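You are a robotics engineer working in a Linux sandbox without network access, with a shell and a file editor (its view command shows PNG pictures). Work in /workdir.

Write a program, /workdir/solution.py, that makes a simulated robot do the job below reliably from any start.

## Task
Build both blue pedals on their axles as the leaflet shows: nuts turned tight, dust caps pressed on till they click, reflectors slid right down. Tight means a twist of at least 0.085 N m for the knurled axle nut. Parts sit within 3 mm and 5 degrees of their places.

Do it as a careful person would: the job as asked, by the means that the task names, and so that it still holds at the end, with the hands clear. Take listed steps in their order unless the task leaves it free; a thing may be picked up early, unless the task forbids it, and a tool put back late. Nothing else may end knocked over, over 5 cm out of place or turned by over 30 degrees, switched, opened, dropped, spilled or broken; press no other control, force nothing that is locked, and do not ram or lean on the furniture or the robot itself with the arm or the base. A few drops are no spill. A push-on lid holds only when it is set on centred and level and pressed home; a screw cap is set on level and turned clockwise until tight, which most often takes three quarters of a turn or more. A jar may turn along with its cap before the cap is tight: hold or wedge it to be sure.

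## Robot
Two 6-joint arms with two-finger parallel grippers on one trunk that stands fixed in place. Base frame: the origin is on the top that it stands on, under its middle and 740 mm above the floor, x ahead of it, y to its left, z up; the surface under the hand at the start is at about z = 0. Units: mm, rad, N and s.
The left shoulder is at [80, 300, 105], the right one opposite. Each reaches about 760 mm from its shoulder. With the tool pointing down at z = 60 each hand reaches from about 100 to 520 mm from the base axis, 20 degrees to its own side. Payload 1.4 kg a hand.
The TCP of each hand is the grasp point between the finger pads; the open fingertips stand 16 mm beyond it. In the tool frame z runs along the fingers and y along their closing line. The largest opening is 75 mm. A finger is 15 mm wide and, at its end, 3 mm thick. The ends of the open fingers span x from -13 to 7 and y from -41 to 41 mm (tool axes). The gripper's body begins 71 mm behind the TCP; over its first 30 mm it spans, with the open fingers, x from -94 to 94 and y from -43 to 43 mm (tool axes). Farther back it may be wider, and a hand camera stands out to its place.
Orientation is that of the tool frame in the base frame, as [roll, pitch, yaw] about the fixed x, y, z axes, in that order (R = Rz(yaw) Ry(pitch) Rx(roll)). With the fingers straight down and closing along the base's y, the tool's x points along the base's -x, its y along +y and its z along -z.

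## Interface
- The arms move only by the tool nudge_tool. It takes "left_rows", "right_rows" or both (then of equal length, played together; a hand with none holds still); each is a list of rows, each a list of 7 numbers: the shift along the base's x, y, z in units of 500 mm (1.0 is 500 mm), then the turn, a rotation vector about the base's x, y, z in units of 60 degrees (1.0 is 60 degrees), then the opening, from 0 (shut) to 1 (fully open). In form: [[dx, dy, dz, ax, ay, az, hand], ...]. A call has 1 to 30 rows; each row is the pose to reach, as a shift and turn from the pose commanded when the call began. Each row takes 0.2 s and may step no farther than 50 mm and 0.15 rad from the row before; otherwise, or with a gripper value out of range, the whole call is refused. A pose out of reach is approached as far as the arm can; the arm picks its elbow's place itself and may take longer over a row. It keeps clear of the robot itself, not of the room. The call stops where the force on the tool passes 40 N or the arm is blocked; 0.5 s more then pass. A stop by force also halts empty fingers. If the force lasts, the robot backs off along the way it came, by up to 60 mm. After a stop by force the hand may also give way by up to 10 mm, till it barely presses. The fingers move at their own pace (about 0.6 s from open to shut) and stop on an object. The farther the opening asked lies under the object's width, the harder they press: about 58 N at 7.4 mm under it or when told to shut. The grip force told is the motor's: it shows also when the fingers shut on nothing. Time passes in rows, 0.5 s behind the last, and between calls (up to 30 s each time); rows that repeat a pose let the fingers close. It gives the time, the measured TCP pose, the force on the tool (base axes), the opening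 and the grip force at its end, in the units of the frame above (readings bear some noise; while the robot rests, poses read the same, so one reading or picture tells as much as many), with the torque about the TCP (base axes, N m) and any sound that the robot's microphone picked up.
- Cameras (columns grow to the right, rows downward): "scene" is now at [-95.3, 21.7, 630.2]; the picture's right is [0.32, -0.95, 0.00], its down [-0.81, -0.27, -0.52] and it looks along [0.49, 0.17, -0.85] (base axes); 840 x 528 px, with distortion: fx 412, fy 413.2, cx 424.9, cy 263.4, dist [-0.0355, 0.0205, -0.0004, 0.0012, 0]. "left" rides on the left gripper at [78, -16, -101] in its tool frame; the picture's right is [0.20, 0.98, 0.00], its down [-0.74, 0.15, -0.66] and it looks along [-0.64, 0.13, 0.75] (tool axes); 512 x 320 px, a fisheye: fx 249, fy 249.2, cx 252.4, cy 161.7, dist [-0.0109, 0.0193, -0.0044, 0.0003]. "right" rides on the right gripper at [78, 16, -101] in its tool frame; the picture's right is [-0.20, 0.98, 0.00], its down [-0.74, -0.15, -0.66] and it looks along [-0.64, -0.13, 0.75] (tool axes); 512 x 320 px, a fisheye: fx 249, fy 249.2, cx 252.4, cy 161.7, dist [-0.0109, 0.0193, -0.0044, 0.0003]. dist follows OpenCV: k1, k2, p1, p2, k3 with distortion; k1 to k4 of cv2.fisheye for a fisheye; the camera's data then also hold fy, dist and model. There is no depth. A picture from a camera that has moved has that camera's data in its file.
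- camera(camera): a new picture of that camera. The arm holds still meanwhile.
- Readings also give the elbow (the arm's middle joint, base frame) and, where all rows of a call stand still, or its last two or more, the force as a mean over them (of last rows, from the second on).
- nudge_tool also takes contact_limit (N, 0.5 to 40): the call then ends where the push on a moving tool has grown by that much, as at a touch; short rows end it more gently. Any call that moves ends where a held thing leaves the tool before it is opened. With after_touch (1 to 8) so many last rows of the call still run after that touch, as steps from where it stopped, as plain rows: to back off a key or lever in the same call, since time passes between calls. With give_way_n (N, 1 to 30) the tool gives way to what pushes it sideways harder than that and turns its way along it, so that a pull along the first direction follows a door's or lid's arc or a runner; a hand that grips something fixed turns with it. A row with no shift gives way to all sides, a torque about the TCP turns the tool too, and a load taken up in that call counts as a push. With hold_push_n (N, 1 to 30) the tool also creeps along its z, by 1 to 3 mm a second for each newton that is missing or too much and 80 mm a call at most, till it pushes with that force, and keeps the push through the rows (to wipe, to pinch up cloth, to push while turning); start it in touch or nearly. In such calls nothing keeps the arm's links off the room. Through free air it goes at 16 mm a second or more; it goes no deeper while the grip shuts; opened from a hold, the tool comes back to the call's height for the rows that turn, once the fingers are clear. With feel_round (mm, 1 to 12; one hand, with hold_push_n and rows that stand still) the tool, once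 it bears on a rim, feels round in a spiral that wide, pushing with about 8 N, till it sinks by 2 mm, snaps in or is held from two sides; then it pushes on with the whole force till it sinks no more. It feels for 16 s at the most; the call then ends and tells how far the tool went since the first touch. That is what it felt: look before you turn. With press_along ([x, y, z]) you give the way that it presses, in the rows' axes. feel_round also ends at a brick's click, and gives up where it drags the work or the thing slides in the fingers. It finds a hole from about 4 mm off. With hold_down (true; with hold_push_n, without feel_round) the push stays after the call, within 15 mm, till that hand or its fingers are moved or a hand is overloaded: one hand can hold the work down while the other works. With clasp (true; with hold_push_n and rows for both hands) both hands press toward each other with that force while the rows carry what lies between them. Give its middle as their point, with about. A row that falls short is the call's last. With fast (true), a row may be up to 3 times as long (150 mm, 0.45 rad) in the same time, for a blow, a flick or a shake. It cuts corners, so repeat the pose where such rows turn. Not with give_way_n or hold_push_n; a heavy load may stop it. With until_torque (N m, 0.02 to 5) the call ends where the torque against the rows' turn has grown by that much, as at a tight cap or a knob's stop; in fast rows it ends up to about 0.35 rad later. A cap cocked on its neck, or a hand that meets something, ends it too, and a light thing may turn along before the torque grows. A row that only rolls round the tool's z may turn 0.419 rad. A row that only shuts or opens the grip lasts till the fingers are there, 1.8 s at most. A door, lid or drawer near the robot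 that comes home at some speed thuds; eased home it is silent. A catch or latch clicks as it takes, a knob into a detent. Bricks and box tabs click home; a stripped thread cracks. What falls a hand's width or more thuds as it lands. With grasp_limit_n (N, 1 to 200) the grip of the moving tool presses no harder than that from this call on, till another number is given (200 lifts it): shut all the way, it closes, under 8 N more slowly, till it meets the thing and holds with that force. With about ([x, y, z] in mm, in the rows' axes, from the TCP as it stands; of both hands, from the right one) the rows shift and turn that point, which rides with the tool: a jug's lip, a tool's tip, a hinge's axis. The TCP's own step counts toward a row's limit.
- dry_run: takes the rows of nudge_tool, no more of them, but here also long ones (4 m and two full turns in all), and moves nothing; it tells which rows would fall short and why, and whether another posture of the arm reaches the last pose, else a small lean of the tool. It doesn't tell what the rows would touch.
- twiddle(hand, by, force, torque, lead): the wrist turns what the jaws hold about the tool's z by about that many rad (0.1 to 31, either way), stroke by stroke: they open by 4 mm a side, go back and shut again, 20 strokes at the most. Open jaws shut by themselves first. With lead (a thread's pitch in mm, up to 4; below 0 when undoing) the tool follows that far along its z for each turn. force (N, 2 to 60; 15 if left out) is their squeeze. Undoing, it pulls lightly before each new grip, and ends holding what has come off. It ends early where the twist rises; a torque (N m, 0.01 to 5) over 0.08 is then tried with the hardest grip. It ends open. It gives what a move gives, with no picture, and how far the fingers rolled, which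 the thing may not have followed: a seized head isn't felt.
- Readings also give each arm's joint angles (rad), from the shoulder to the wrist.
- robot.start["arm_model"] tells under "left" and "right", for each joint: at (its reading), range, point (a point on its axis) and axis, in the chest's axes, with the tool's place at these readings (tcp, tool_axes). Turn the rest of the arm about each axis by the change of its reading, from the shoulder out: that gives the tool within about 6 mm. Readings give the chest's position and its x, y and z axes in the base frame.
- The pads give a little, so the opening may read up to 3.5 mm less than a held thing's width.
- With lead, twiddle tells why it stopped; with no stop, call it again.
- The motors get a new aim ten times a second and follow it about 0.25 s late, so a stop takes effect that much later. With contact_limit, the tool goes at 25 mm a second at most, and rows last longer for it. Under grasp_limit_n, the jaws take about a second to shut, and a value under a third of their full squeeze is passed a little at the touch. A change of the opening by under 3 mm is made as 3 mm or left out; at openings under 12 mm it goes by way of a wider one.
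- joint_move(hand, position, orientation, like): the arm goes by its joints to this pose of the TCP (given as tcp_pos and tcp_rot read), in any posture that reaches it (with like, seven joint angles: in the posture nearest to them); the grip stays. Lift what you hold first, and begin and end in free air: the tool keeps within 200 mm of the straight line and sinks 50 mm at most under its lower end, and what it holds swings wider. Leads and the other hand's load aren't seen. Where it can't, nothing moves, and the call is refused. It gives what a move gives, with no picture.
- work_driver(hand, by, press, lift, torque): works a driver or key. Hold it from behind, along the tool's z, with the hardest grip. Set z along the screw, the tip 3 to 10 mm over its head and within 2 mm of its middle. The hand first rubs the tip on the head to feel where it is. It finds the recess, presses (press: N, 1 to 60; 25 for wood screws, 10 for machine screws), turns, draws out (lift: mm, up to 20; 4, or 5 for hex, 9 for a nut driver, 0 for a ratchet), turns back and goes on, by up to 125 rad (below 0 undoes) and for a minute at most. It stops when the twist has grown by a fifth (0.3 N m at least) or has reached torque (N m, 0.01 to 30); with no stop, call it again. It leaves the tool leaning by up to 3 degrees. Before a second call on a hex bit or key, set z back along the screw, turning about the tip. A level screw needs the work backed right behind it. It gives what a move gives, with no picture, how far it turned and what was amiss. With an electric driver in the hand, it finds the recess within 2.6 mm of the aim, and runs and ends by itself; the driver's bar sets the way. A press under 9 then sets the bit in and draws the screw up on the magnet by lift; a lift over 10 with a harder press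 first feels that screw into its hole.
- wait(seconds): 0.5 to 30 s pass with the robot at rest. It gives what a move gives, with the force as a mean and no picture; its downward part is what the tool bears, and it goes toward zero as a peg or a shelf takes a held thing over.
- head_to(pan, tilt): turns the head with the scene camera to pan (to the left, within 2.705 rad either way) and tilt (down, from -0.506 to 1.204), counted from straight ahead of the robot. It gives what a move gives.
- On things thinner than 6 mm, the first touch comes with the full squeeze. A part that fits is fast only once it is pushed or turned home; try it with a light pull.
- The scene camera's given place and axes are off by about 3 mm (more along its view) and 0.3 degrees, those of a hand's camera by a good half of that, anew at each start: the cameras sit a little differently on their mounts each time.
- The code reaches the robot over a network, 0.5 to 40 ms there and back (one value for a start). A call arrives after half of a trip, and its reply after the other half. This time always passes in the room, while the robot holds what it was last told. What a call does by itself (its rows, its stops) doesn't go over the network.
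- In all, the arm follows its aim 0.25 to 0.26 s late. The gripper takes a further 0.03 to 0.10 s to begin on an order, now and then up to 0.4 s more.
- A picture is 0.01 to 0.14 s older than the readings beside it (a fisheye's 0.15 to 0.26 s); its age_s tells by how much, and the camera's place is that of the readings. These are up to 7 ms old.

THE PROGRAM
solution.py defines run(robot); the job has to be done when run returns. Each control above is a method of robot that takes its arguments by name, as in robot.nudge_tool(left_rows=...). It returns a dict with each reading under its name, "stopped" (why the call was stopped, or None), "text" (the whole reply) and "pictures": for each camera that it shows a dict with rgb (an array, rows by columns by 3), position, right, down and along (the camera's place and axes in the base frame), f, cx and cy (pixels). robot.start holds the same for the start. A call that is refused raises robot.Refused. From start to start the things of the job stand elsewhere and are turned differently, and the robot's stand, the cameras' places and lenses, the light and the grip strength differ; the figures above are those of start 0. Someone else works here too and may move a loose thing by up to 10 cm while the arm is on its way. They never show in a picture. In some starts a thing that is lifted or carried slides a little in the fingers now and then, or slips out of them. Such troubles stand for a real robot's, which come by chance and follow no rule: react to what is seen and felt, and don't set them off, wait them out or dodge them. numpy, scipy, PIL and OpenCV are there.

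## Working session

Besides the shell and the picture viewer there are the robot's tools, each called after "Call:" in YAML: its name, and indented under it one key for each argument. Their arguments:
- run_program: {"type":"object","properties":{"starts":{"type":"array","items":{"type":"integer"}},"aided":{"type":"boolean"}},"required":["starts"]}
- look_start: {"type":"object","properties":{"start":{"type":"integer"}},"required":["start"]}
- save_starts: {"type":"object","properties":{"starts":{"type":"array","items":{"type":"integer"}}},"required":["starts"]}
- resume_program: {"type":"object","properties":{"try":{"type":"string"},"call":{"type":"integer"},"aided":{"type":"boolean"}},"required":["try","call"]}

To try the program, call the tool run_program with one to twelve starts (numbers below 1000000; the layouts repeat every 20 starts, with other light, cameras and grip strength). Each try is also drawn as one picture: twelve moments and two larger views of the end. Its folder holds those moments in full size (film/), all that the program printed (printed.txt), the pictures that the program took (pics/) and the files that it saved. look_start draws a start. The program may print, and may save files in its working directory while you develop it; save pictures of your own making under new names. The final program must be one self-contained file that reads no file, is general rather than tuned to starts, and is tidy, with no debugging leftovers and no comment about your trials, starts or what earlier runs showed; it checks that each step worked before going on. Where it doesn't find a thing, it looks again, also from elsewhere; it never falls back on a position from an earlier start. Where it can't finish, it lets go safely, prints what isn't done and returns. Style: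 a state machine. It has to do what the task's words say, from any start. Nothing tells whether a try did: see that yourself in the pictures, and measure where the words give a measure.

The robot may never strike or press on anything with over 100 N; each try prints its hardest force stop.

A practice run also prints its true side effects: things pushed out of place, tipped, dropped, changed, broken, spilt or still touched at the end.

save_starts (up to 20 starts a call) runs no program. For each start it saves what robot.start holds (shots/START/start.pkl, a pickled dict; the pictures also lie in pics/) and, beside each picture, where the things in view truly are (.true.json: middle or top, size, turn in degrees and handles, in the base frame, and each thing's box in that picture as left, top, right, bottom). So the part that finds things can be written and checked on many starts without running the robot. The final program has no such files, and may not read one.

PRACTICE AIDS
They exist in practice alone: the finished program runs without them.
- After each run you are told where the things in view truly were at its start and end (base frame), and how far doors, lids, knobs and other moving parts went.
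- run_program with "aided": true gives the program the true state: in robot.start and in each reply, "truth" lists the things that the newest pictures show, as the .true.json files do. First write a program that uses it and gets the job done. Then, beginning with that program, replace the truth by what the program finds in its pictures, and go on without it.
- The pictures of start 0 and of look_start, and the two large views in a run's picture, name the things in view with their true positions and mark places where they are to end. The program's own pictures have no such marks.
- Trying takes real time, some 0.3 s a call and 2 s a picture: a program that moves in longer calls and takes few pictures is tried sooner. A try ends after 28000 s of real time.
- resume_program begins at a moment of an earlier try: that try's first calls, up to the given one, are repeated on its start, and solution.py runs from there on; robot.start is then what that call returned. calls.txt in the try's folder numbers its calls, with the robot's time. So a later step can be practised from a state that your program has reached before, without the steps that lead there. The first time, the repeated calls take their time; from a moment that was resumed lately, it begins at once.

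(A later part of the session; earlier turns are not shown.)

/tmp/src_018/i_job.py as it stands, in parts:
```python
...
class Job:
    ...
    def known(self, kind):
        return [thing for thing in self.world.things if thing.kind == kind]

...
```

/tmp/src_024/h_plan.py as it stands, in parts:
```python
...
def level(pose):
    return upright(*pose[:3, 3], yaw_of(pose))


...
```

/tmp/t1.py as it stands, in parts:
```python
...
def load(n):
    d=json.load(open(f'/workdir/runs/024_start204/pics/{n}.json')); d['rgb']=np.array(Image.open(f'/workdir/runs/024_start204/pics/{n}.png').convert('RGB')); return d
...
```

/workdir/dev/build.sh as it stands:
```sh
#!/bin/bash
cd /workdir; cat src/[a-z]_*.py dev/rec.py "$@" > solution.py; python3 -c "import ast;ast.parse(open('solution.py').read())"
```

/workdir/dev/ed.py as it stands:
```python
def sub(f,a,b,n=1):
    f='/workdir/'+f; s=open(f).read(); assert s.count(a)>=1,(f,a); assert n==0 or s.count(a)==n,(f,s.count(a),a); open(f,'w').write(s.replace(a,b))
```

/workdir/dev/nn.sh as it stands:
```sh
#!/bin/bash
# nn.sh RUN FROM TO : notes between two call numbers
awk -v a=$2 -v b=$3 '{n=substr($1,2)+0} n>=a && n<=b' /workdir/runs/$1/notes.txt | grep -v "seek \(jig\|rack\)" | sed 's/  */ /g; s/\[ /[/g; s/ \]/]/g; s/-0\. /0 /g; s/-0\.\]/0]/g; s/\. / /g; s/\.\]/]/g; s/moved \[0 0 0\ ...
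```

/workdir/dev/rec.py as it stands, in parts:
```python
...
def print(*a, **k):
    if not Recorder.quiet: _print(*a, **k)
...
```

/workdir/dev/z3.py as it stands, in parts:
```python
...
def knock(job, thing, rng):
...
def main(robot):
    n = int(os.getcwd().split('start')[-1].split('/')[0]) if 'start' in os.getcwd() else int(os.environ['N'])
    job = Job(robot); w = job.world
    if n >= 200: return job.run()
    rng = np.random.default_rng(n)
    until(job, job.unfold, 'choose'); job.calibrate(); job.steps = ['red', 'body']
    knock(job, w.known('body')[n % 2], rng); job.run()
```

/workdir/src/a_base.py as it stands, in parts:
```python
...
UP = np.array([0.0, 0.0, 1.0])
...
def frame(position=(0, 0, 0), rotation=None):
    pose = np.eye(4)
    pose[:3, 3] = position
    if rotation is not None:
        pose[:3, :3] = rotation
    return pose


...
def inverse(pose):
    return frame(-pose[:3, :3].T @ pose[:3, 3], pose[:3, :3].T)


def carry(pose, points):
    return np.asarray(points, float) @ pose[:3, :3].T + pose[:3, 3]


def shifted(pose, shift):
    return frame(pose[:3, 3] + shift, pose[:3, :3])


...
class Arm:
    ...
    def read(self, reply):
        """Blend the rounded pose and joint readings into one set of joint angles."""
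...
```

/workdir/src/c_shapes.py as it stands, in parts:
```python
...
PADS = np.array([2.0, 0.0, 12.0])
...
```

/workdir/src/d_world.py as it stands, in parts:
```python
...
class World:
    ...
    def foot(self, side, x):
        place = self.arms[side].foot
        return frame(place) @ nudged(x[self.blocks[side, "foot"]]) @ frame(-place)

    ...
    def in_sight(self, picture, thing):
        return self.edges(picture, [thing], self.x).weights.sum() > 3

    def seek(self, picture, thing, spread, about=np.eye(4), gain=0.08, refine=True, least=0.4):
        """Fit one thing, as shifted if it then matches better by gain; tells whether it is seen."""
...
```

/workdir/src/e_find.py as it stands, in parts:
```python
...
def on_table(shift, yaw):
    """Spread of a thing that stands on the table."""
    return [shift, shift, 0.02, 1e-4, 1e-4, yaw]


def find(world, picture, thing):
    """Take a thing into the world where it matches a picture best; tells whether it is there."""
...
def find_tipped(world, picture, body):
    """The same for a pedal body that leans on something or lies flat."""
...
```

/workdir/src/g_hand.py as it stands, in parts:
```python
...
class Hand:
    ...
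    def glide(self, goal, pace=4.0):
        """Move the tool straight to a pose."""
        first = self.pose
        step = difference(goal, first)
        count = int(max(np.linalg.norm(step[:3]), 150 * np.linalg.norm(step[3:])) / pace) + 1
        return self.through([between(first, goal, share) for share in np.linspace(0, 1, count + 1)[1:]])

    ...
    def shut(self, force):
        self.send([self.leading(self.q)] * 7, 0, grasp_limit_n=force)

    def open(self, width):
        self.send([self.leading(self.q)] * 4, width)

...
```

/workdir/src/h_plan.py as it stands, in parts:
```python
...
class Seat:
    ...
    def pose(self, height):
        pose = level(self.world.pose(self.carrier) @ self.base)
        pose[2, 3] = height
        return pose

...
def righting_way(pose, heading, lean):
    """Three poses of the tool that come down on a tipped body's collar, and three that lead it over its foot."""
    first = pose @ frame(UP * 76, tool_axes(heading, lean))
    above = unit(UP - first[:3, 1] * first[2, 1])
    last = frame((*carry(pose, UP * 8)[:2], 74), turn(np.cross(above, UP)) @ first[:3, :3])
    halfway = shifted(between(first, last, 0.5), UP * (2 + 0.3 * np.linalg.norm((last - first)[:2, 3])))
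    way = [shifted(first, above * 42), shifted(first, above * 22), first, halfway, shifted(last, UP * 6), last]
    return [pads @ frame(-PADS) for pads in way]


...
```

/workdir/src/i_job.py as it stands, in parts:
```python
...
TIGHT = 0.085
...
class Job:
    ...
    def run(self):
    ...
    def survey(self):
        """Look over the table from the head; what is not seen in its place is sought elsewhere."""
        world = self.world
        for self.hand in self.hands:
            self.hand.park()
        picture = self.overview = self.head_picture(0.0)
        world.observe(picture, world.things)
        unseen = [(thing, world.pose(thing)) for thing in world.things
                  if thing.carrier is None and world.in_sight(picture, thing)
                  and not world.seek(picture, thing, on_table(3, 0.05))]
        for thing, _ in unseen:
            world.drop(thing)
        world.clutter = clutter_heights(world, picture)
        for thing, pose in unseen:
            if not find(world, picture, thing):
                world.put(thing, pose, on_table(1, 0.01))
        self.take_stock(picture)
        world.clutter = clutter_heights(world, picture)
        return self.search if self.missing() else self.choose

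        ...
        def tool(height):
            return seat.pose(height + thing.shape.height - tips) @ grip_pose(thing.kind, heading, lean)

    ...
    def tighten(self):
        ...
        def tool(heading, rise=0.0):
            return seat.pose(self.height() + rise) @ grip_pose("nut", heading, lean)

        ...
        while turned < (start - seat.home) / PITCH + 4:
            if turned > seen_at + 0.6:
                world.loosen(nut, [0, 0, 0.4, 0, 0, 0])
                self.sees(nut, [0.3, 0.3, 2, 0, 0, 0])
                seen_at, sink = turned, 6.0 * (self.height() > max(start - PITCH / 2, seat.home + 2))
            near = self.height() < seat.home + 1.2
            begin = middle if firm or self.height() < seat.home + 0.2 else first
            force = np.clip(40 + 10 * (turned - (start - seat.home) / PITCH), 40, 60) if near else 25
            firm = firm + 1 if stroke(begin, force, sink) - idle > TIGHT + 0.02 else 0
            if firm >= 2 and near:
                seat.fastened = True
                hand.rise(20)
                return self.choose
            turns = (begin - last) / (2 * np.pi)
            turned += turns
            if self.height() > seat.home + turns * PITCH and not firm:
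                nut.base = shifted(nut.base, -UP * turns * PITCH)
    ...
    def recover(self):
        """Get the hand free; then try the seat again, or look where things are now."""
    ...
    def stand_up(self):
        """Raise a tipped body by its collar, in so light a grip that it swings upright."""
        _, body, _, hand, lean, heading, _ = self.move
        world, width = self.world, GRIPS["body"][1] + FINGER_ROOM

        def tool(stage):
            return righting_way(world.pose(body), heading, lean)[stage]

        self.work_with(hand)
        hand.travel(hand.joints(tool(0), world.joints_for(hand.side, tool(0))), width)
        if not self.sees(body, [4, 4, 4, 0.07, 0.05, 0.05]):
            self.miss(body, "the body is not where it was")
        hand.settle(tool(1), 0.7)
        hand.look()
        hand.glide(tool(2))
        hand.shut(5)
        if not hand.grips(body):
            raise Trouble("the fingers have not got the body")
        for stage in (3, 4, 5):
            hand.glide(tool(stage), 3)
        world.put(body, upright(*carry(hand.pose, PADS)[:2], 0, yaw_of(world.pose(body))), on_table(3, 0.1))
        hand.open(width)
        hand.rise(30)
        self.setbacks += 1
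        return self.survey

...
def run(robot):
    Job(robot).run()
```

```bash
cd /workdir && export OMP_NUM_THREADS=1 OPENBLAS_NUM_THREADS=1 && python3 - <<'EOF'
exec(open('dev/ed.py').read())
sub('src/h_plan.py', "halfway, shifted(last, UP * 6), last]", "halfway, shifted(last, UP * 20), last]")
sub('src/h_plan.py', "carry(pose, UP * 8)[:2], 74)", "carry(pose, UP * 8)[:2], 75)")
sub('src/h_plan.py', "and three that lead it over its foot.", "and three that lift it onto its foot.")
sub('src/i_job.py', "            if not find(world, picture, thing):\n", "            if not (find(world, picture, thing) or thing.kind == \"body\" and find_tipped(world, picture, thing)):\n")
EOF
grep -n "== tighten\|== approach cap" runs/027_start204/notes.txt; python3 - <<'EOF'
import pickle,re
L=pickle.load(open('/workdir/runs/027_start204/log.pkl','rb'))
N=open('/workdir/runs/027_start204/notes.txt').read().split('\n')
marks=[(int(l.split()[0][1:]),l) for l in N if '==' in l]
for i,(n,l) in enumerate(marks):
    if 'tighten' in l:
        side=l.split()[4]; out=[]; cur=[]
        for name,k,rep in L[n+1:marks[i+1][0]+1]:
            if name!='nudge_tool': continue
            op=k[side+'_rows'][-1][6] if side+'_rows' in k else None
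            if op==0: cur.append((rep[side+'_ft_torque'][2], round(rep[side+'_gripper_force'])))
            elif cur: out.append(cur[1:]); cur=[]
        print(l); print([rep[side+'_ft_torque'][2] for name,k,rep in L[n+1:n+22] if name=='nudge_tool']); print(' '.join('%.2f/%.2f@%d'%(c[0][0],c[1][0],c[0][1]) for c in out))
EOF
```

```text
183:#500 == tighten nut right cost 0.0 lean 18 12 -108 from [383.3  -9.  125.6]
239:#662 == tighten nut left cost 0.0 lean 12 -58 -178 from [383.3 131.1 125.5]
273:#796 == approach cap left cost 1.2 lean 12 0 -120 from [442.4 216.6   0. ]
296:#826 == approach cap right cost 1.3 lean 18 15 -45 from [ 400.8 -180.6    0. ]
#500 == tighten nut right cost 0.0 lean 18 12 -108 from [383.3  -9.  125.6]
[0.04, 0.04, 0.04, -0.01, -0.08, 0.08, 0.09, -0.03, 0.05, 0.06, -0.06, 0.08, 0.05, -0.04, 0.01, 0.05, 0.1, 0.02, -0.05, 0.07]
0.05/0.10@24 0.06/0.09@24 0.06/0.09@24 0.08/0.04@24 0.08/0.10@24 0.05/0.10@23 0.08/0.06@24 0.11/0.10@24 0.04/0.08@24 0.11/0.08@24 0.09/0.03@23 0.08/0.10@24 0.09/0.12@24 0.07/0.12@37 0.06/0.12@37 0.04/0.09@37 0.10/0.07@36 0.11/0.09@35 0.09/0.07@37 0.08/0.09@43 0.20/0.36@50 0.23/0.30@50
#662 == tighten nut left cost 0.0 lean 12 -58 -178 from [383.3 131.1 125.5]
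[0.07, -0.07, -0.08, -0.03, -0.03, 0.06, 0.06, -0.05, 0.06, 0.07, -0.07, 0.06, 0.09, -0.07, 0.0, 0.11, 0.06, 0.01, -0.09, -0.05]
0.11/0.06@24 0.10/0.04@24 0.10/0.12@25 0.07/0.10@24 0.08/0.08@24 0.08/0.08@25 0.07/0.09@24 0.08/0.10@24 0.08/0.07@25 0.10/0.11@24 0.11/0.10@24 0.07/0.09@24 0.08/0.09@24 0.10/0.06@24 0.11/0.03@37 0.10/0.11@37 0.12/0.08@36 0.08/0.07@35 0.10/0.07@36 0.06/0.08@45 0.15/0.19@43 0.39/0.17@50
```

```bash
cd /workdir && export OMP_NUM_THREADS=1 OPENBLAS_NUM_THREADS=1 && python3 - <<'EOF'
exec(open('dev/ed.py').read())
sub('src/i_job.py', "> TIGHT + 0.02", "> TIGHT + 0.03")
sub('dev/z3.py', "    knock(job, w.known('body')[n % 2], rng); job.run()", """    try: knock(job, w.known('body')[n % len(w.known('body'))], rng)
    except Trouble: job.recover()
    job.run()""")
EOF
N=170 timeout 250 python3 dev/sim.py 0 dev/z3.py 2>&1 | tail -2; dev/build.sh dev/z3.py; awk 'length>120{print FILENAME": "FNR}' src/*.py
```

```text
Both pedals are built.
dry run ok, dry_run calls 202
```

Call:
run_program:
  starts: [170,171,178,177,179,181,183,186,188]
  aided: true

```text
start 170: the program ran to its end; ended at 621 s after 1755 calls; force stops 0; side effects: none; picture: runs/028_start170/film.png
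truly, at the start (base frame, mm): large red bearing middle [245.0, 244.0, 17.0], turned -88.0 degrees; pedal body middle [468.0, 285.0, 39.0], turned 4.0 degrees; small green bearing middle [244.0, 299.0, 17.0], turned -88.0 degrees; pedal reflector middle [247.0, 188.0, 37.0], turned -88.0 degrees; pedal reflector middle [249.0, 152.0, 37.0], turned -88.0 degrees; large red bearing middle [253.0, 24.0, 17.0], turned -88.0 degrees; pedal body middle [384.0, -177.0, 39.0], turned 158.0 degrees; small green bearing middle [255.0, -31.0, 17.0], turned -88.0 degrees; pedal reflector middle [250.0, 116.0, 37.0], turned -88.0 degrees; pedal reflector middle [251.0, 80.0, 37.0], turned -88.0 degrees; knurled axle nut middle [318.0, 156.0, 6.0], turned 6.0 degrees; pedal dust cap middle [334.0, 308.0, 11.0], turned -16.0 degrees; knurled axle nut middle [461.0, -114.0, 6.0], turned -93.0 degrees; pedal dust cap middle [246.0, -189.0, 11.0], turned 109.0 degrees; arbor spacer middle [425.0, -300.0, 6.0], turned -90.0 degrees; arbor spacer middle [315.0, -400.0, 77.0], turned -90.0 degrees
truly, at the end (base frame, mm): pedal body middle [385.0, -10.0, 76.0], turned -90.0 degrees; small green bearing middle [243.0, 299.0, 17.0], turned -88.0 degrees; pedal reflector middle [247.0, 188.0, 37.0], turned -88.0 degrees; pedal reflector middle [248.0, 152.0, 37.0], turned -88.0 degrees; pedal body middle [385.0, 130.0, 76.0], turned -90.0 degrees; small green bearing middle [255.0, -31.0, 17.0], turned -88.0 degrees; pedal reflector middle [250.0, 116.0, 37.0], turned -88.0 degrees; pedal reflector middle [251.0, 80.0, 37.0], turned -88.0 degrees; knurled axle nut middle [318.0, 156.0, 6.0], turned 6.0 degrees; pedal dust cap middle [334.0, 308.0, 11.0], turned -16.0 degrees;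 knurled axle nut middle [461.0, -114.0, 6.0], turned -93.0 degrees; pedal dust cap middle [246.0, -189.0, 11.0], turned 109.0 degrees; arbor spacer middle [315.0, -400.0, 77.0], turned -90.0 degrees; steel wire wheel middle [315.0, -400.0, 65.0], turned -90.0 degrees; arbor flange middle [315.0, -400.0, 55.0], turned -90.0 degrees; stripping disc middle [425.0, -380.0, 7.0], turned -90.0 degrees
Both pedals are built.
real 809 s, cpu 72 s

start 171: the program ran to its end; ended at 527 s after 478 calls; force stops 0; side effects: none; picture: runs/028_start171/film.png
truly, at the start (base frame, mm): large red bearing middle [170.0, 31.0, 17.0], turned -90.0 degrees; pedal body middle [397.0, 156.0, 39.0], turned 141.0 degrees; small green bearing middle [170.0, 86.0, 17.0], turned -90.0 degrees; pedal reflector middle [170.0, -25.0, 37.0], turned -90.0 degrees; pedal reflector middle [169.0, -61.0, 37.0], turned -90.0 degrees; large red bearing middle [169.0, -189.0, 17.0], turned -90.0 degrees; pedal body middle [430.0, -193.0, 39.0], turned 107.0 degrees; small green bearing middle [168.0, -244.0, 17.0], turned -90.0 degrees; pedal reflector middle [169.0, -97.0, 37.0], turned -90.0 degrees; pedal reflector middle [169.0, -133.0, 37.0], turned -90.0 degrees; knurled axle nut middle [235.0, 78.0, 6.0], turned -49.0 degrees; pedal dust cap middle [254.0, 165.0, 11.0], turned -165.0 degrees; knurled axle nut middle [260.0, -176.0, 6.0], turned 147.0 degrees; pedal dust cap middle [327.0, -272.0, 11.0], turned -169.0 degrees; arbor spacer middle [375.0, -400.0, 6.0], turned -90.0 degrees; folded grey shorts middle [306.0, 410.0, 24.0], turned -89.0 degrees
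truly, at the end (base frame, mm): pedal body middle [335.0, 30.0, 76.0], turned 90.0 degrees; small green bearing middle [170.0, 86.0, 17.0], turned -90.0 degrees; pedal reflector middle [170.0, -25.0, 37.0], turned -90.0 degrees; pedal reflector middle [169.0, -61.0, 37.0], turned -90.0 degrees; pedal body middle [335.0, -110.0, 76.0], turned 90.0 degrees; small green bearing middle [168.0, -244.0, 17.0], turned -90.0 degrees; pedal reflector middle [169.0, -97.0, 37.0], turned -90.0 degrees; pedal reflector middle [169.0, -133.0, 37.0], turned -90.0 degrees; knurled axle nut middle [235.0, 78.0, 6.0], turned -49.0 degrees; pedal dust cap middle [254.0, 165.0, 11.0], turned -165.0 degrees; knurled axle nut middle [260.0, -176.0, 6.0], turned 147.0 degrees; pedal dust cap middle [327.0, -272.0, 11.0], turned -169.0 degrees; arbor spacer middle [265.0, -500.0, 77.0], turned -90.0 degrees; steel wire wheel middle [265.0, -500.0, 65.0], turned -90.0 degrees; folded grey shorts middle [306.0, 410.0, 24.0], turned -89.0 degrees; arbor flange middle [265.0, -500.0, 55.0], turned -90.0 degrees
Both pedals are built.
real 625 s, cpu 54 s

start 178: the program ran to its end; ended at 469 s after 589 calls; force stops 0; side effects: none; picture: runs/028_start178/film.png
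truly, at the start (base frame, mm): large red bearing middle [281.0, 136.0, 17.0], turned -96.0 degrees; pedal body middle [456.0, 119.0, 39.0], turned -128.0 degrees; small green bearing middle [286.0, 190.0, 17.0], turned -96.0 degrees; pedal reflector middle [275.0, 80.0, 37.0], turned -96.0 degrees; pedal reflector middle [271.0, 44.0, 37.0], turned -96.0 degrees; large red bearing middle [258.0, -83.0, 17.0], turned -96.0 degrees; pedal body middle [132.0, 74.0, 39.0], turned -20.0 degrees; small green bearing middle [252.0, -138.0, 17.0], turned -96.0 degrees; pedal reflector middle [267.0, 8.0, 37.0], turned -96.0 degrees; pedal reflector middle [264.0, -28.0, 37.0], turned -96.0 degrees; knurled axle nut middle [341.0, 252.0, 6.0], turned -172.0 degrees; pedal dust cap middle [400.0, 264.0, 11.0], turned -92.0 degrees; knurled axle nut middle [398.0, -131.0, 6.0], turned 56.0 degrees; pedal dust cap middle [414.0, -213.0, 11.0], turned 14.0 degrees; arbor spacer middle [425.0, -300.0, 6.0], turned -90.0 degrees; arbor spacer middle [315.0, -400.0, 77.0], turned -90.0 degrees
truly, at the end (base frame, mm): pedal body middle [385.0, 130.0, 76.0], turned -90.0 degrees; small green bearing middle [286.0, 190.0, 17.0], turned -96.0 degrees; pedal reflector middle [275.0, 80.0, 37.0], turned -96.0 degrees; pedal reflector middle [271.0, 44.0, 37.0], turned -96.0 degrees; large red bearing middle [385.0, -10.0, 38.0], turned -108.0 degrees; pedal body middle [385.0, -10.0, 76.0], turned -90.0 degrees; small green bearing middle [252.0, -138.0, 17.0], turned -96.0 degrees; pedal reflector middle [267.0, 8.0, 37.0], turned -96.0 degrees; pedal reflector middle [264.0, -28.0, 37.0], turned -96.0 degrees; knurled axle nut middle [341.0, 252.0, 6.0], turned -172.0 degrees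; pedal dust cap middle [400.0, 264.0, 11.0], turned -92.0 degrees; knurled axle nut middle [398.0, -131.0, 6.0], turned 56.0 degrees; pedal dust cap middle [414.0, -213.0, 11.0], turned 14.0 degrees; arbor spacer middle [315.0, -400.0, 77.0], turned -90.0 degrees; steel wire wheel middle [315.0, -400.0, 65.0], turned -90.0 degrees; folded grey shorts middle [356.0, 510.0, 24.0], turned -89.0 degrees
Both pedals are built.
real 551 s, cpu 58 s

start 177: the program ran to its end; ended at 606 s after 398 calls; force stops 0; side effects: none; picture: runs/028_start177/film.png
truly, at the start (base frame, mm): large red bearing middle [260.0, 120.0, 17.0], turned -90.0 degrees; pedal body middle [165.0, 90.0, 39.0], turned -87.0 degrees; small green bearing middle [260.0, 175.0, 17.0], turned -90.0 degrees; pedal reflector middle [260.0, 64.0, 37.0], turned -90.0 degrees; pedal reflector middle [260.0, 28.0, 37.0], turned -90.0 degrees; large red bearing middle [260.0, -100.0, 17.0], turned -90.0 degrees; pedal body middle [464.0, -37.0, 39.0], turned 104.0 degrees; small green bearing middle [260.0, -155.0, 17.0], turned -90.0 degrees; pedal reflector middle [260.0, -8.0, 37.0], turned -90.0 degrees; pedal reflector middle [260.0, -44.0, 37.0], turned -90.0 degrees; knurled axle nut middle [339.0, 264.0, 6.0], turned -30.0 degrees; pedal dust cap middle [394.0, 206.0, 11.0], turned -125.0 degrees; knurled axle nut middle [341.0, -142.0, 6.0], turned -59.0 degrees; pedal dust cap middle [473.0, -261.0, 11.0], turned 126.0 degrees; arbor spacer middle [425.0, -350.0, 6.0], turned -90.0 degrees; brass wheel middle [275.0, -330.0, 6.0], turned -90.0 degrees
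truly, at the end (base frame, mm): pedal body middle [385.0, 80.0, 76.0], turned -90.0 degrees; small green bearing middle [260.0, 175.0, 17.0], turned -90.0 degrees; pedal reflector middle [260.0, 64.0, 37.0], turned -90.0 degrees; pedal reflector middle [260.0, 28.0, 37.0], turned -90.0 degrees; large red bearing middle [385.0, -60.0, 38.0], turned -106.0 degrees; pedal body middle [480.0, -28.0, 14.0], turned 104.0 degrees; small green bearing middle [260.0, -155.0, 17.0], turned -90.0 degrees; pedal reflector middle [260.0, -8.0, 37.0], turned -90.0 degrees; pedal reflector middle [260.0, -44.0, 37.0], turned -90.0 degrees; knurled axle nut middle [339.0, 264.0, 6.0], turned -30.0 degrees; pedal dust cap middle [394.0, 206.0, 11.0], turned -125.0 degrees; knurled axle nut middle [341.0, -142.0, 6.0], turned -59.0 degrees; pedal dust cap middle [473.0, -261.0, 11.0], turned 126.0 degrees; arbor spacer middle [315.0, -450.0, 77.0], turned -90.0 degrees; steel wire wheel middle [315.0, -450.0, 65.0], turned -90.0 degrees; arbor flange middle [315.0, -450.0, 55.0], turned -90.0 degrees
choose: no hand can stand the body up
choose: no hand can stand the body up
choose: no hand can stand the body up
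choose: no hand can stand the body up
choose: no hand can stand the body up
choose: no hand can stand the body up
choose: no hand can stand the body up
choose: no hand can stand the body up
choose: no hand can stand the body up
choose: no hand can stand the body up
choose: no hand can stand the body up
choose: no hand can stand the body up
choose: no hand can stand the body up
choose: no hand can stand the body up
choose: no hand can stand the body up
choose: no hand can stand the body up
choose: no hand can stand the body up
choose: no hand can stand the body up
choose: no hand can stand the body up
choose: no hand can stand the body up
choose: no hand can stand the body up
choose: no hand can stand the body up
choose: no hand can stand the body up
Not done: body
real 657 s, cpu 138 s

start 179: the program ran to its end; ended at 603 s after 1025 calls; force stops 0; side effects: none; picture: runs/028_start179/film.png
truly, at the start (base frame, mm): large red bearing middle [246.0, 214.0, 17.0], turned -87.0 degrees; pedal body middle [452.0, 145.0, 39.0], turned -87.0 degrees; small green bearing middle [243.0, 269.0, 17.0], turned -87.0 degrees; pedal reflector middle [250.0, 158.0, 37.0], turned -87.0 degrees; pedal reflector middle [252.0, 122.0, 37.0], turned -87.0 degrees; large red bearing middle [259.0, -6.0, 17.0], turned -87.0 degrees; pedal body middle [180.0, -127.0, 39.0], turned -81.0 degrees; small green bearing middle [262.0, -61.0, 17.0], turned -87.0 degrees; pedal reflector middle [254.0, 86.0, 37.0], turned -87.0 degrees; pedal reflector middle [256.0, 50.0, 37.0], turned -87.0 degrees; knurled axle nut middle [320.0, 101.0, 6.0], turned 83.0 degrees; pedal dust cap middle [408.0, 273.0, 11.0], turned 64.0 degrees; knurled axle nut middle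 [307.0, 45.0, 6.0], turned 104.0 degrees; pedal dust cap middle [413.0, -211.0, 11.0], turned -154.0 degrees; arbor spacer middle [425.0, -300.0, 6.0], turned -90.0 degrees; arbor spacer middle [315.0, -400.0, 77.0], turned -90.0 degrees
truly, at the end (base frame, mm): pedal body middle [385.0, 130.0, 76.0], turned -90.0 degrees; small green bearing middle [243.0, 269.0, 17.0], turned -87.0 degrees; pedal reflector middle [250.0, 158.0, 37.0], turned -87.0 degrees; pedal reflector middle [252.0, 122.0, 37.0], turned -87.0 degrees; pedal body middle [385.0, -10.0, 76.0], turned -90.0 degrees; small green bearing middle [262.0, -61.0, 17.0], turned -87.0 degrees; pedal reflector middle [254.0, 86.0, 37.0], turned -87.0 degrees; pedal reflector middle [256.0, 50.0, 37.0], turned -87.0 degrees; knurled axle nut middle [320.0, 101.0, 6.0], turned 83.0 degrees; pedal dust cap middle [408.0, 273.0, 11.0], turned 64.0 degrees; knurled axle nut middle [307.0, 45.0, 6.0], turned 104.0 degrees; pedal dust cap middle [413.0, -211.0, 11.0], turned -154.0 degrees; arbor spacer middle [315.0, -400.0, 77.0], turned -90.0 degrees; steel wire wheel middle [315.0, -400.0, 65.0], turned -90.0 degrees; arbor flange middle [315.0, -400.0, 55.0], turned -90.0 degrees; folded grey shorts middle [356.0, 510.0, 24.0], turned -89.0 degrees
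stand_up: the body is not where it was
Both pedals are built.
real 683 s, cpu 69 s

start 181: the program ran to its end; ended at 488 s after 452 calls; force stops 0; side effects: none; picture: runs/028_start181/film.png
truly, at the start (base frame, mm): large red bearing middle [271.0, 241.0, 17.0], turned -84.0 degrees; pedal body middle [163.0, 111.0, 39.0], turned 89.0 degrees; small green bearing middle [265.0, 296.0, 17.0], turned -84.0 degrees; pedal reflector middle [277.0, 185.0, 37.0], turned -84.0 degrees; pedal reflector middle [280.0, 150.0, 37.0], turned -84.0 degrees; large red bearing middle [294.0, 22.0, 17.0], turned -84.0 degrees; pedal body middle [438.0, -101.0, 39.0], turned -144.0 degrees; small green bearing middle [300.0, -32.0, 17.0], turned -84.0 degrees; pedal reflector middle [284.0, 114.0, 37.0], turned -84.0 degrees; pedal reflector middle [288.0, 78.0, 37.0], turned -84.0 degrees; knurled axle nut middle [451.0, 222.0, 6.0], turned -172.0 degrees; pedal dust cap middle [542.0, 293.0, 11.0], turned 55.0 degrees; knurled axle nut middle [312.0, -100.0, 6.0], turned 65.0 degrees; pedal dust cap middle [255.0, -91.0, 11.0], turned 18.0 degrees; arbor spacer middle [425.0, -300.0, 6.0], turned -90.0 degrees; arbor spacer middle [315.0, -400.0, 77.0], turned -90.0 degrees
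truly, at the end (base frame, mm): pedal body middle [385.0, 130.0, 76.0], turned 90.0 degrees; small green bearing middle [265.0, 296.0, 17.0], turned -84.0 degrees; pedal reflector middle [277.0, 185.0, 37.0], turned -84.0 degrees; pedal reflector middle [280.0, 149.0, 37.0], turned -84.0 degrees; pedal body middle [385.0, -10.0, 76.0], turned -90.0 degrees; small green bearing middle [300.0, -32.0, 17.0], turned -84.0 degrees; pedal reflector middle [284.0, 114.0, 37.0], turned -84.0 degrees; pedal reflector middle [288.0, 78.0, 37.0], turned -84.0 degrees; knurled axle nut middle [451.0, 222.0, 6.0], turned -172.0 degrees; pedal dust cap middle [542.0, 293.0, 11.0], turned 55.0 degrees; knurled axle nut middle [312.0, -100.0, 6.0], turned 65.0 degrees; pedal dust cap middle [255.0, -91.0, 11.0], turned 18.0 degrees; arbor spacer middle [315.0, -400.0, 77.0], turned -90.0 degrees; steel wire wheel middle [315.0, -400.0, 65.0], turned -90.0 degrees; arbor flange middle [315.0, -400.0, 55.0], turned -90.0 degrees; folded grey shorts middle [356.0, 510.0, 24.0], turned -89.0 degrees
Both pedals are built.
real 543 s, cpu 58 s

start 183: the program ran to its end; ended at 627 s after 464 calls; force stops 0; side effects: none; picture: runs/028_start183/film.png
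truly, at the start (base frame, mm): large red bearing middle [238.0, 171.0, 17.0], turned -96.0 degrees; pedal body middle [417.0, 227.0, 39.0], turned 175.0 degrees; small green bearing middle [243.0, 226.0, 17.0], turned -96.0 degrees; pedal reflector middle [232.0, 116.0, 37.0], turned -96.0 degrees; pedal reflector middle [228.0, 80.0, 37.0], turned -96.0 degrees; large red bearing middle [215.0, -48.0, 17.0], turned -96.0 degrees; pedal body middle [394.0, -179.0, 39.0], turned -5.0 degrees; small green bearing middle [209.0, -102.0, 17.0], turned -96.0 degrees; pedal reflector middle [224.0, 44.0, 37.0], turned -96.0 degrees; pedal reflector middle [221.0, 8.0, 37.0], turned -96.0 degrees; knurled axle nut middle [317.0, 46.0, 6.0], turned -163.0 degrees; pedal dust cap middle [318.0, 266.0, 11.0], turned 82.0 degrees; knurled axle nut middle [443.0, -134.0, 6.0], turned 12.0 degrees; pedal dust cap middle [278.0, -174.0, 11.0], turned -47.0 degrees; arbor spacer middle [425.0, -300.0, 6.0], turned -90.0 degrees; arbor spacer middle [315.0, -400.0, 77.0], turned -90.0 degrees
truly, at the end (base frame, mm): large red bearing middle [385.0, 130.0, 38.0], turned -105.0 degrees; pedal body middle [390.0, 282.0, 14.0], turned -173.0 degrees; small green bearing middle [243.0, 226.0, 17.0], turned -96.0 degrees; pedal reflector middle [232.0, 116.0, 37.0], turned -96.0 degrees; pedal reflector middle [228.0, 80.0, 37.0], turned -96.0 degrees; pedal body middle [385.0, -10.0, 76.0], turned 90.0 degrees; small green bearing middle [209.0, -102.0, 17.0], turned -96.0 degrees; pedal reflector middle [224.0, 44.0, 37.0], turned -96.0 degrees; pedal reflector middle [220.0, 8.0, 37.0], turned -96.0 degrees; knurled axle nut middle [317.0, 46.0, 6.0], turned -163.0 degrees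; pedal dust cap middle [318.0, 266.0, 11.0], turned 82.0 degrees; knurled axle nut middle [443.0, -134.0, 6.0], turned 12.0 degrees; pedal dust cap middle [278.0, -174.0, 11.0], turned -47.0 degrees; arbor spacer middle [315.0, -400.0, 77.0], turned -90.0 degrees; steel wire wheel middle [315.0, -400.0, 65.0], turned -90.0 degrees; folded grey shorts middle [356.0, 510.0, 24.0], turned -89.0 degrees
stand_up: stopped in row 8 (left hand): the held thing left the tool; the commanded pose is now the measured one
stand_up: the body is not where it was
stand_up: stopped in row 16 (left hand): the held thing left the tool; the commanded pose is now the measured one
choose: no hand can stand the body up
choose: no hand can stand the body up
choose: no hand can stand the body up
choose: no hand can stand the body up
choose: no hand can stand the body up
choose: no hand can stand the body up
choose: no hand can stand the body up
choose: no hand can stand the body up
choose: no hand can stand the body up
choose: no hand can stand the body up
choose: no hand can stand the body up
choose: no hand can stand the body up
choose: no hand can stand the body up
choose: no hand can stand the body up
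choose: no hand can stand the body up
choose: no hand can stand the body up
choose: no hand can stand the body up
choose: no hand can stand the body up
choose: no hand can stand the body up
choose: no hand can stand the body up
choose: no hand can stand the body up
Not done: body
real 680 s, cpu 137 s

start 186: the program ran to its end; ended at 414 s after 213 calls; force stops 0; side effects: none; picture: runs/028_start186/film.png
truly, at the start (base frame, mm): large red bearing middle [228.0, 97.0, 17.0], turned -87.0 degrees; pedal body middle [428.0, 277.0, 39.0], turned 56.0 degrees; small green bearing middle [226.0, 152.0, 17.0], turned -87.0 degrees; pedal reflector middle [231.0, 42.0, 37.0], turned -87.0 degrees; pedal reflector middle [233.0, 6.0, 37.0], turned -87.0 degrees; large red bearing middle [240.0, -122.0, 17.0], turned -87.0 degrees; pedal body middle [453.0, -119.0, 39.0], turned -66.0 degrees; small green bearing middle [242.0, -177.0, 17.0], turned -87.0 degrees; pedal reflector middle [235.0, -30.0, 37.0], turned -87.0 degrees; pedal reflector middle [237.0, -66.0, 37.0], turned -87.0 degrees; knurled axle nut middle [303.0, 172.0, 6.0], turned 70.0 degrees; pedal dust cap middle [271.0, 229.0, 11.0], turned 82.0 degrees; knurled axle nut middle [296.0, -125.0, 6.0], turned 122.0 degrees; pedal dust cap middle [371.0, -184.0, 11.0], turned -100.0 degrees; arbor spacer middle [425.0, -300.0, 6.0], turned -90.0 degrees; arbor spacer middle [315.0, -400.0, 77.0], turned -90.0 degrees
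truly, at the end (base frame, mm): pedal body middle [385.0, 130.0, 76.0], turned 90.0 degrees; small green bearing middle [225.0, 152.0, 17.0], turned -87.0 degrees; pedal reflector middle [231.0, 41.0, 37.0], turned -87.0 degrees; pedal reflector middle [233.0, 5.0, 37.0], turned -87.0 degrees; large red bearing middle [385.0, -10.0, 38.0], turned -91.0 degrees; pedal body middle [385.0, -10.0, 76.0], turned -90.0 degrees; small green bearing middle [242.0, -177.0, 17.0], turned -87.0 degrees; pedal reflector middle [235.0, -31.0, 37.0], turned -87.0 degrees; pedal reflector middle [237.0, -67.0, 37.0], turned -87.0 degrees; knurled axle nut middle [303.0, 172.0, 6.0], turned 70.0 degrees; pedal dust cap middle [271.0, 229.0, 11.0], turned 82.0 degrees; knurled axle nut middle [296.0, -125.0, 6.0], turned 122.0 degrees; pedal dust cap middle [332.0, -253.0, 11.0], turned -87.0 degrees; arbor spacer middle [315.0, -400.0, 77.0], turned -90.0 degrees; steel wire wheel middle [315.0, -400.0, 65.0], turned -90.0 degrees; folded grey shorts middle [356.0, 510.0, 24.0], turned -89.0 degrees
Both pedals are built.
real 444 s, cpu 54 s

start 188: the program ran to its end; ended at 520 s after 301 calls; force stops 0; side effects: none; picture: runs/028_start188/film.png
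truly, at the start (base frame, mm): large red bearing middle [243.0, 135.0, 17.0], turned -94.0 degrees; pedal body middle [414.0, 300.0, 39.0], turned -17.0 degrees; small green bearing middle [247.0, 190.0, 17.0], turned -94.0 degrees; pedal reflector middle [238.0, 80.0, 37.0], turned -94.0 degrees; pedal reflector middle [236.0, 44.0, 37.0], turned -94.0 degrees; large red bearing middle [226.0, -84.0, 17.0], turned -94.0 degrees; pedal body middle [476.0, -3.0, 39.0], turned 76.0 degrees; small green bearing middle [221.0, -139.0, 17.0], turned -94.0 degrees; pedal reflector middle [233.0, 8.0, 37.0], turned -94.0 degrees; pedal reflector middle [230.0, -28.0, 37.0], turned -94.0 degrees; knurled axle nut middle [310.0, 168.0, 6.0], turned 152.0 degrees; pedal dust cap middle [224.0, 258.0, 11.0], turned -106.0 degrees; knurled axle nut middle [334.0, -105.0, 6.0], turned 29.0 degrees; pedal dust cap middle [385.0, -162.0, 11.0], turned 117.0 degrees; arbor spacer middle [425.0, -300.0, 6.0], turned -90.0 degrees; arbor spacer middle [315.0, -400.0, 77.0], turned -90.0 degrees
truly, at the end (base frame, mm): pedal body middle [385.0, -10.0, 76.0], turned -90.0 degrees; small green bearing middle [247.0, 190.0, 17.0], turned -94.0 degrees; pedal reflector middle [238.0, 80.0, 37.0], turned -94.0 degrees; pedal reflector middle [236.0, 44.0, 37.0], turned -94.0 degrees; pedal body middle [385.0, 130.0, 76.0], turned 92.0 degrees; small green bearing middle [221.0, -139.0, 17.0], turned -94.0 degrees; pedal reflector middle [233.0, 8.0, 37.0], turned -94.0 degrees; pedal reflector middle [230.0, -28.0, 37.0], turned -94.0 degrees; knurled axle nut middle [310.0, 168.0, 6.0], turned 152.0 degrees; pedal dust cap middle [224.0, 258.0, 11.0], turned -106.0 degrees;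 knurled axle nut middle [334.0, -105.0, 6.0], turned 29.0 degrees; pedal dust cap middle [385.0, -162.0, 11.0], turned 117.0 degrees; arbor spacer middle [315.0, -400.0, 77.0], turned -90.0 degrees; steel wire wheel middle [315.0, -400.0, 65.0], turned -90.0 degrees; arbor flange middle [315.0, -400.0, 55.0], turned -90.0 degrees; folded grey shorts middle [356.0, 510.0, 24.0], turned -89.0 degrees
stand_up: stopped in row 17 (left hand): the held thing left the tool; the commanded pose is now the measured one
Both pedals are built.
real 555 s, cpu 56 s
```

```bash
cd /workdir && for s in 170 171 178 177 179 181 183 186 188; do echo "--- $s"; for n in $(grep '== stand_up' runs/028_start$s/notes.txt | sed 's/#\([0-9]*\).*/\1/'); do dev/nn.sh 028_start$s $((n+1)) $((n+28)) 150 | grep "body\|glide\|XX\|!!" | grep -v approach | awk '/seek body/{c++} c<2||/seek body/&&c==2{print}' | sed 's/ F \[.*\] w/ w/'; done; done
```

```text
--- 170
#251 seek body seen 0.59/0.63 at [387 -191.6 15.9] moved [2.6 -1.4 -4.1] [-0.7 0.4 -0.1] true-est [-5.4 1.1 -1.2] z [-3.0, 32.0] tilt 91 est 91.1
#254 glide to z 26.5 miss [-0.8 -0.9 2.9] w 40.9
#256 glide to z 79.2 miss [-1 -0.2 0.7] w 27.0
#257 glide to z 107.2 miss [-0.9 0.2 -1.4] w 26.8
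#258 glide to z 87.2 miss [0 0.4 3.5] w 26.8
#264 seek body seen 0.75/0.75 at [381.1 -199.5 0] true-est [-5.1 0.5 0] z [0.0, 78.0] tilt 0 est 0.0
--- 171
#422 seek body seen 0.71/0.72 at [401.4 173.7 16.3] moved [-2.6 -0.9 3.4] [-0.1 0.3 0] true-est [2 -3.1 -1.3] z [-2.0, 31.0] tilt 91 est 91.5
#428 glide to z 26.5 miss [0.7 0.5 1] w 40.7
#430 glide to z 79.2 miss [-0.2 0.4 0.1] w 26.8
#431 glide to z 107.2 miss [-0.1 0 -0.7] w 26.0
#432 glide to z 87.2 miss [2.7 1.6 1.5] w 26.0
#438 seek body seen 0.73/0.73 at [409.5 180.3 0] moved [0 0 0] [0 0 -0.1] true-est [0.5 -4.3 0] z [0.0, 78.0] tilt 0 est 0.0
--- 178
#387 seek body seen 0.68/0.69 at [138.9 91 17.1] moved [-1.1 -0.4 2.7] [-0.1 0.3 -0.1] true-est [-2.3 -0.9 -1.7] z [-3.0, 32.0] tilt 91 est 92.1
#392 glide to z 26.3 miss [-0.3 0.4 -0.4] w 40.7
#394 glide to z 79.1 miss [-0.5 -0.8 -1] w 27.0
#395 glide to z 107.2 miss [-0.3 -2 -1.7] w 25.8
#396 glide to z 87.2 miss [0.4 -1.7 3] w 25.8
#403 seek body seen 0.78/0.78 at [142.4 94.7 0] moved [-1.5 -1.3 0] [0 0 -15.1] true-est [-3.4 -1.7 0] z [0.0, 78.0] tilt 0 est 0.0
--- 177
#257 seek body seen 0.56/0.65 at [468.3 -35.6 14.2] moved [-3.1 0.2 3.5] [-3 5.8 -2.4] true-est [-2.3 4 -0.8] z [-3.0, 66.0] tilt 61 est 61.6
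#265 glide to z 59.9 miss [0 -0.2 0.4] w 40.2
#267 glide to z 92.6 miss [-1.8 -0.2 -4.2] w 26.8
#268 glide to z 105.4 miss [-2.1 -1.5 -3.3] w 26.8
#269 glide to z 85.4 miss [0.4 -2.6 -1.1] w 26.8
#275 seek body UNSEEN 0.19/0.17 at [475.2 -37.3 0] true-est [4.8 9.3 -25] z [-2.0, 31.0] tilt 91 est 0.0
--- 179
#473 seek body UNSEEN 0.44/0.45 at [157.2 -128.1 19.7] true-est [2.1 -2.7 -5.5] z [-3.0, 32.0] tilt 91 est 90.3
#473 XX Trouble('the body is not where it was')
#480 seek body seen 0.68/0.67 at [157.7 -127.7 20.5] moved [-0.1 0.1 0.2] [0 0 0] true-est [1.5 -3.1 -6.4] z [-3.0, 32.0] tilt 91 est 90.2
#676 seek body seen 0.52/0.55 at [159 -128.3 16.9] moved [1.2 -0.6 -3.6] [0.5 -0.4 0.2] true-est [0.3 -2.3 -2.6] z [-3.0, 32.0] tilt 91 est 90.5
#679 glide to z 28.1 miss [-1.6 -0.2 1.2] w 39.9
#681 glide to z 80.0 miss [-0.6 0.1 -0.5] w 26.7
#682 glide to z 107.1 miss [-0.4 -1.1 -1.4] w 26.1
#683 glide to z 87.1 miss [-5.2 0.1 2.5] w 26.1
#689 seek body seen 0.78/0.78 at [147 -127.6 0] true-est [0 -1.4 0] z [0.0, 78.0] tilt 0 est 0.0
--- 181
#277 seek body seen 0.59/0.64 at [178.3 110 15.9] moved [-1.2 -0.4 1.9] [-0.5 -0.5 0] true-est [-1.1 0.3 -0.8] z [-3.0, 32.0] tilt 91 est 91.6
#286 glide to z 24.4 miss [1.5 -1.5 1.4] w 40.9
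#288 glide to z 77.3 miss [-1.4 -0.1 -1.9] w 27.0
#289 glide to z 105.4 miss [-1.2 2.3 -2.6] w 26.8
#290 glide to z 85.4 miss [0.5 0.3 1.4] w 26.6
#296 seek body seen 0.81/0.81 at [182.7 109.6 0] true-est [-2.7 1.4 0] z [0.0, 78.0] tilt 0 est 0.0
--- 183
#313 seek body seen 0.56/0.60 at [420.2 250.5 15] moved [-3.7 -2.1 4.9] [-0.6 0.9 -0.3] true-est [-0.3 1.4 -0.5] z [-3.0, 32.0] tilt 91 est 90.8
#317 glide to z 26.2 miss [-0.1 0.3 3] w 40.4
#319 glide to z 79.1 miss [0 -0.1 -1] w 26.8
#320 !! None stopped in row 8 (left hand): the held thing left the tool; the commanded pose is now the measured one
#320 XX Trouble('stopped in row 8 (left hand): the held thing left the tool; the commanded pose is now the measured one')
#328 seek body UNSEEN 0.12/0.31 at [420 250.4 15.2] true-est [5.9 -4.6 -0.6] z [-2.0, 30.0] tilt 91 est 90.8
#330 seek body UNSEEN 0.11/0.15 at [424.8 245.1 11.8] true-est [-32.1 10.1 3.2] z [-3.0, 32.0] tilt 91 est 91.5
#330 XX Trouble('the body is not where it was')
#336 seek body UNSEEN 0.05/0.16 at [424.8 245.1 11.8] true-est [-32.1 10.1 3.2] z [-3.0, 32.0] tilt 91 est 91.5
#338 seek body seen 0.68/0.69 at [393.2 253.6 16.4] moved [-1.5 -1.2 2.1] [-0.2 0.4 0] true-est [-0.3 1.7 -1.1] z [-3.0, 32.0] tilt 91 est 91.9
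#341 glide to z 26.0 miss [1.3 -0.2 -0.1] w 40.0
#343 !! None stopped in row 16 (left hand): the held thing left the tool; the commanded pose is now the measured one
#343 XX Trouble('stopped in row 16 (left hand): the held thing left the tool; the commanded pose is now the measured one')
#352 seek body seen 0.08/0.57 at [414.3 255.3 -9.4] moved [21.2 1.7 -25.7] [0.8 -7.9 0.4] true-est [-20.3 -12.1 24.6] z [-3.0, 32.0] tilt 91 est 91.8
--- 186
#165 seek body seen 0.62/0.65 at [451.7 -125.9 15.7] moved [-0.5 0.1 0.5] [0 -0.1 0.2] true-est [-5.7 2.2 -1.2] z [-3.0, 32.0] tilt 91 est 90.7
#168 glide to z 26.8 miss [-0.3 -0.4 2.7] w 40.3
#170 glide to z 79.4 miss [-0.4 -0.5 -1.3] w 27.0
#171 glide to z 107.2 miss [-0.3 -1 -3.5] w 26.7
#172 glide to z 87.2 miss [-1.2 -1.6 5.7] w 26.7
#178 seek body seen 0.78/0.77 at [441.3 -131.4 0] true-est [-6.3 1.4 0] z [0.0, 78.0] tilt 0 est 0.0
--- 188
#238 seek body seen 0.51/0.52 at [409.8 275.9 15.9] moved [-1.6 -1.2 2.2] [-0.1 0 -0.2] true-est [-3.6 -0.2 -1.5] z [-3.0, 32.0] tilt 91 est 90.5
#248 glide to z 27.0 miss [-2.1 -1.1 4.9] w 40.3
#250 glide to z 79.5 miss [-0.9 -0.6 -1.6] w 25.9
#251 !! None stopped in row 17 (left hand): the held thing left the tool; the commanded pose is now the measured one
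#251 XX Trouble('stopped in row 17 (left hand): the held thing left the tool; the commanded pose is now the measured one')
#259 seek body UNSEEN 0.07/0.10 at [409.8 275.9 16] true-est [13.4 22.8 23.4] z [0.0, 78.0] tilt 0 est 90.7
```

```bash
cd /workdir && export OMP_NUM_THREADS=1 OPENBLAS_NUM_THREADS=1 && python3 - <<'EOF'
exec(open('dev/ed.py').read())
sub('src/h_plan.py', "    return [pads @ frame(-PADS) for pads in way]", "    return [collar @ frame(UP * 2 - PADS) for collar in way]")
sub('src/i_job.py', """        hand.glide(tool(2))
        hand.shut(5)
""", """        hand.glide(tool(2))
        if hand.pose[2, 3] > tool(2)[2, 3] + 1.5:
            hand.glide(shifted(tool(2), -UP))
        hand.shut(8)
""")
sub('src/i_job.py', """        unseen = [(thing, world.pose(thing)) for thing in world.things
                  if thing.carrier is None and world.in_sight(picture, thing)
                  and not world.seek(picture, thing, on_table(3, 0.05))]
""", """        placed = [(thing, world.pose(thing)) for thing in world.things if thing.carrier is None]
        unseen = [(thing, pose) for thing, pose in placed if world.in_sight(picture, thing)
                  and not world.seek(picture, thing, on_table(3, 0.05), inverse(pose) @ level(pose))]
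""")
EOF
N=170 timeout 250 python3 dev/sim.py 0 dev/z3.py 2>&1 | tail -2; dev/build.sh dev/z3.py; awk 'length>120{print FILENAME": "FNR}' src/*.py; cat dev/t_right.py | head -30
```

```text
Both pedals are built.
dry run ok, dry_run calls 202
exec(open('/workdir/dev/lib.py').read())
class Dry:
    def dry_run(s,**k): return dict(text='')
rng=np.random.default_rng(int(sys.argv[2]) if len(sys.argv)>2 else 0)
def scene(S):
    L=pickle.load(open(f'/workdir/runs/00{8+S//10}_start{S}/log.pkl','rb')); w=World(L[0]['rep'])
    pic=w.picture('scene',L[9]['rep']['pictures']['scene']); w.clutter=clutter_heights(w,pic)
    for kind in('body','body','jig','rack','cap','cap','nut','nut'):
        t=Thing(kind); find(w,pic,t)
        if kind=='rack':
            for k,pl in RACK_PLACES.items():
                for x,z in pl: w.put(Thing(k),upright(x,0,z),[.4,.4,.02,1e-3,1e-3,.02],t)
    w.clutter=clutter_heights(w,pic)
    return w,[Hand(Dry(),w,s) for s in SIDES]
def attempt(w,H,t,P,tag):
    w.put(t,P,on_table(1,.01)); t0=time.time()
    try:
        m=best_righting(H,t); W=righting_way(P,m.first,m.lean); q=w.joints_for(m.hand.side,W[2]); q2=w.joints_for(m.hand.side,W[5])
        out='%s lean %.0f head %.0f cost %.1f zrow %s q %s q2 %s'%(m.hand.side,deg(m.lean),deg(m.first),m.cost,W[0][2,:3],q[3:],q2[3:])
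    except Trouble as e: out='NONE'
    print(tag,'mid',carry(P,(0,0,39)).round(),'top to %.0f'%deg(np.arctan2(P[1,2],P[0,2])),out,'%.0fs'%(time.time()-t0),flush=True)
if __name__=='__main__':
  for S in eval(sys.argv[1]):
    w,H=scene(S)
    if S==4:
        t=max(w.known('body'),key=lambda t:w.pose(t)[1,3]); P0=w.pose(t); A=turn(UP*rad(78))@turn((-rad(40),0,0))
        attempt(w,H,t,frame(np.array([429,161,39])-A@(0,0,39),A),'204'); w.put(t,P0,on_table(1,.01))
    for t in w.known('body'):
        P0=w.pose(t); room=Room(w,[t]); n=0
        for _ in range(200):
```

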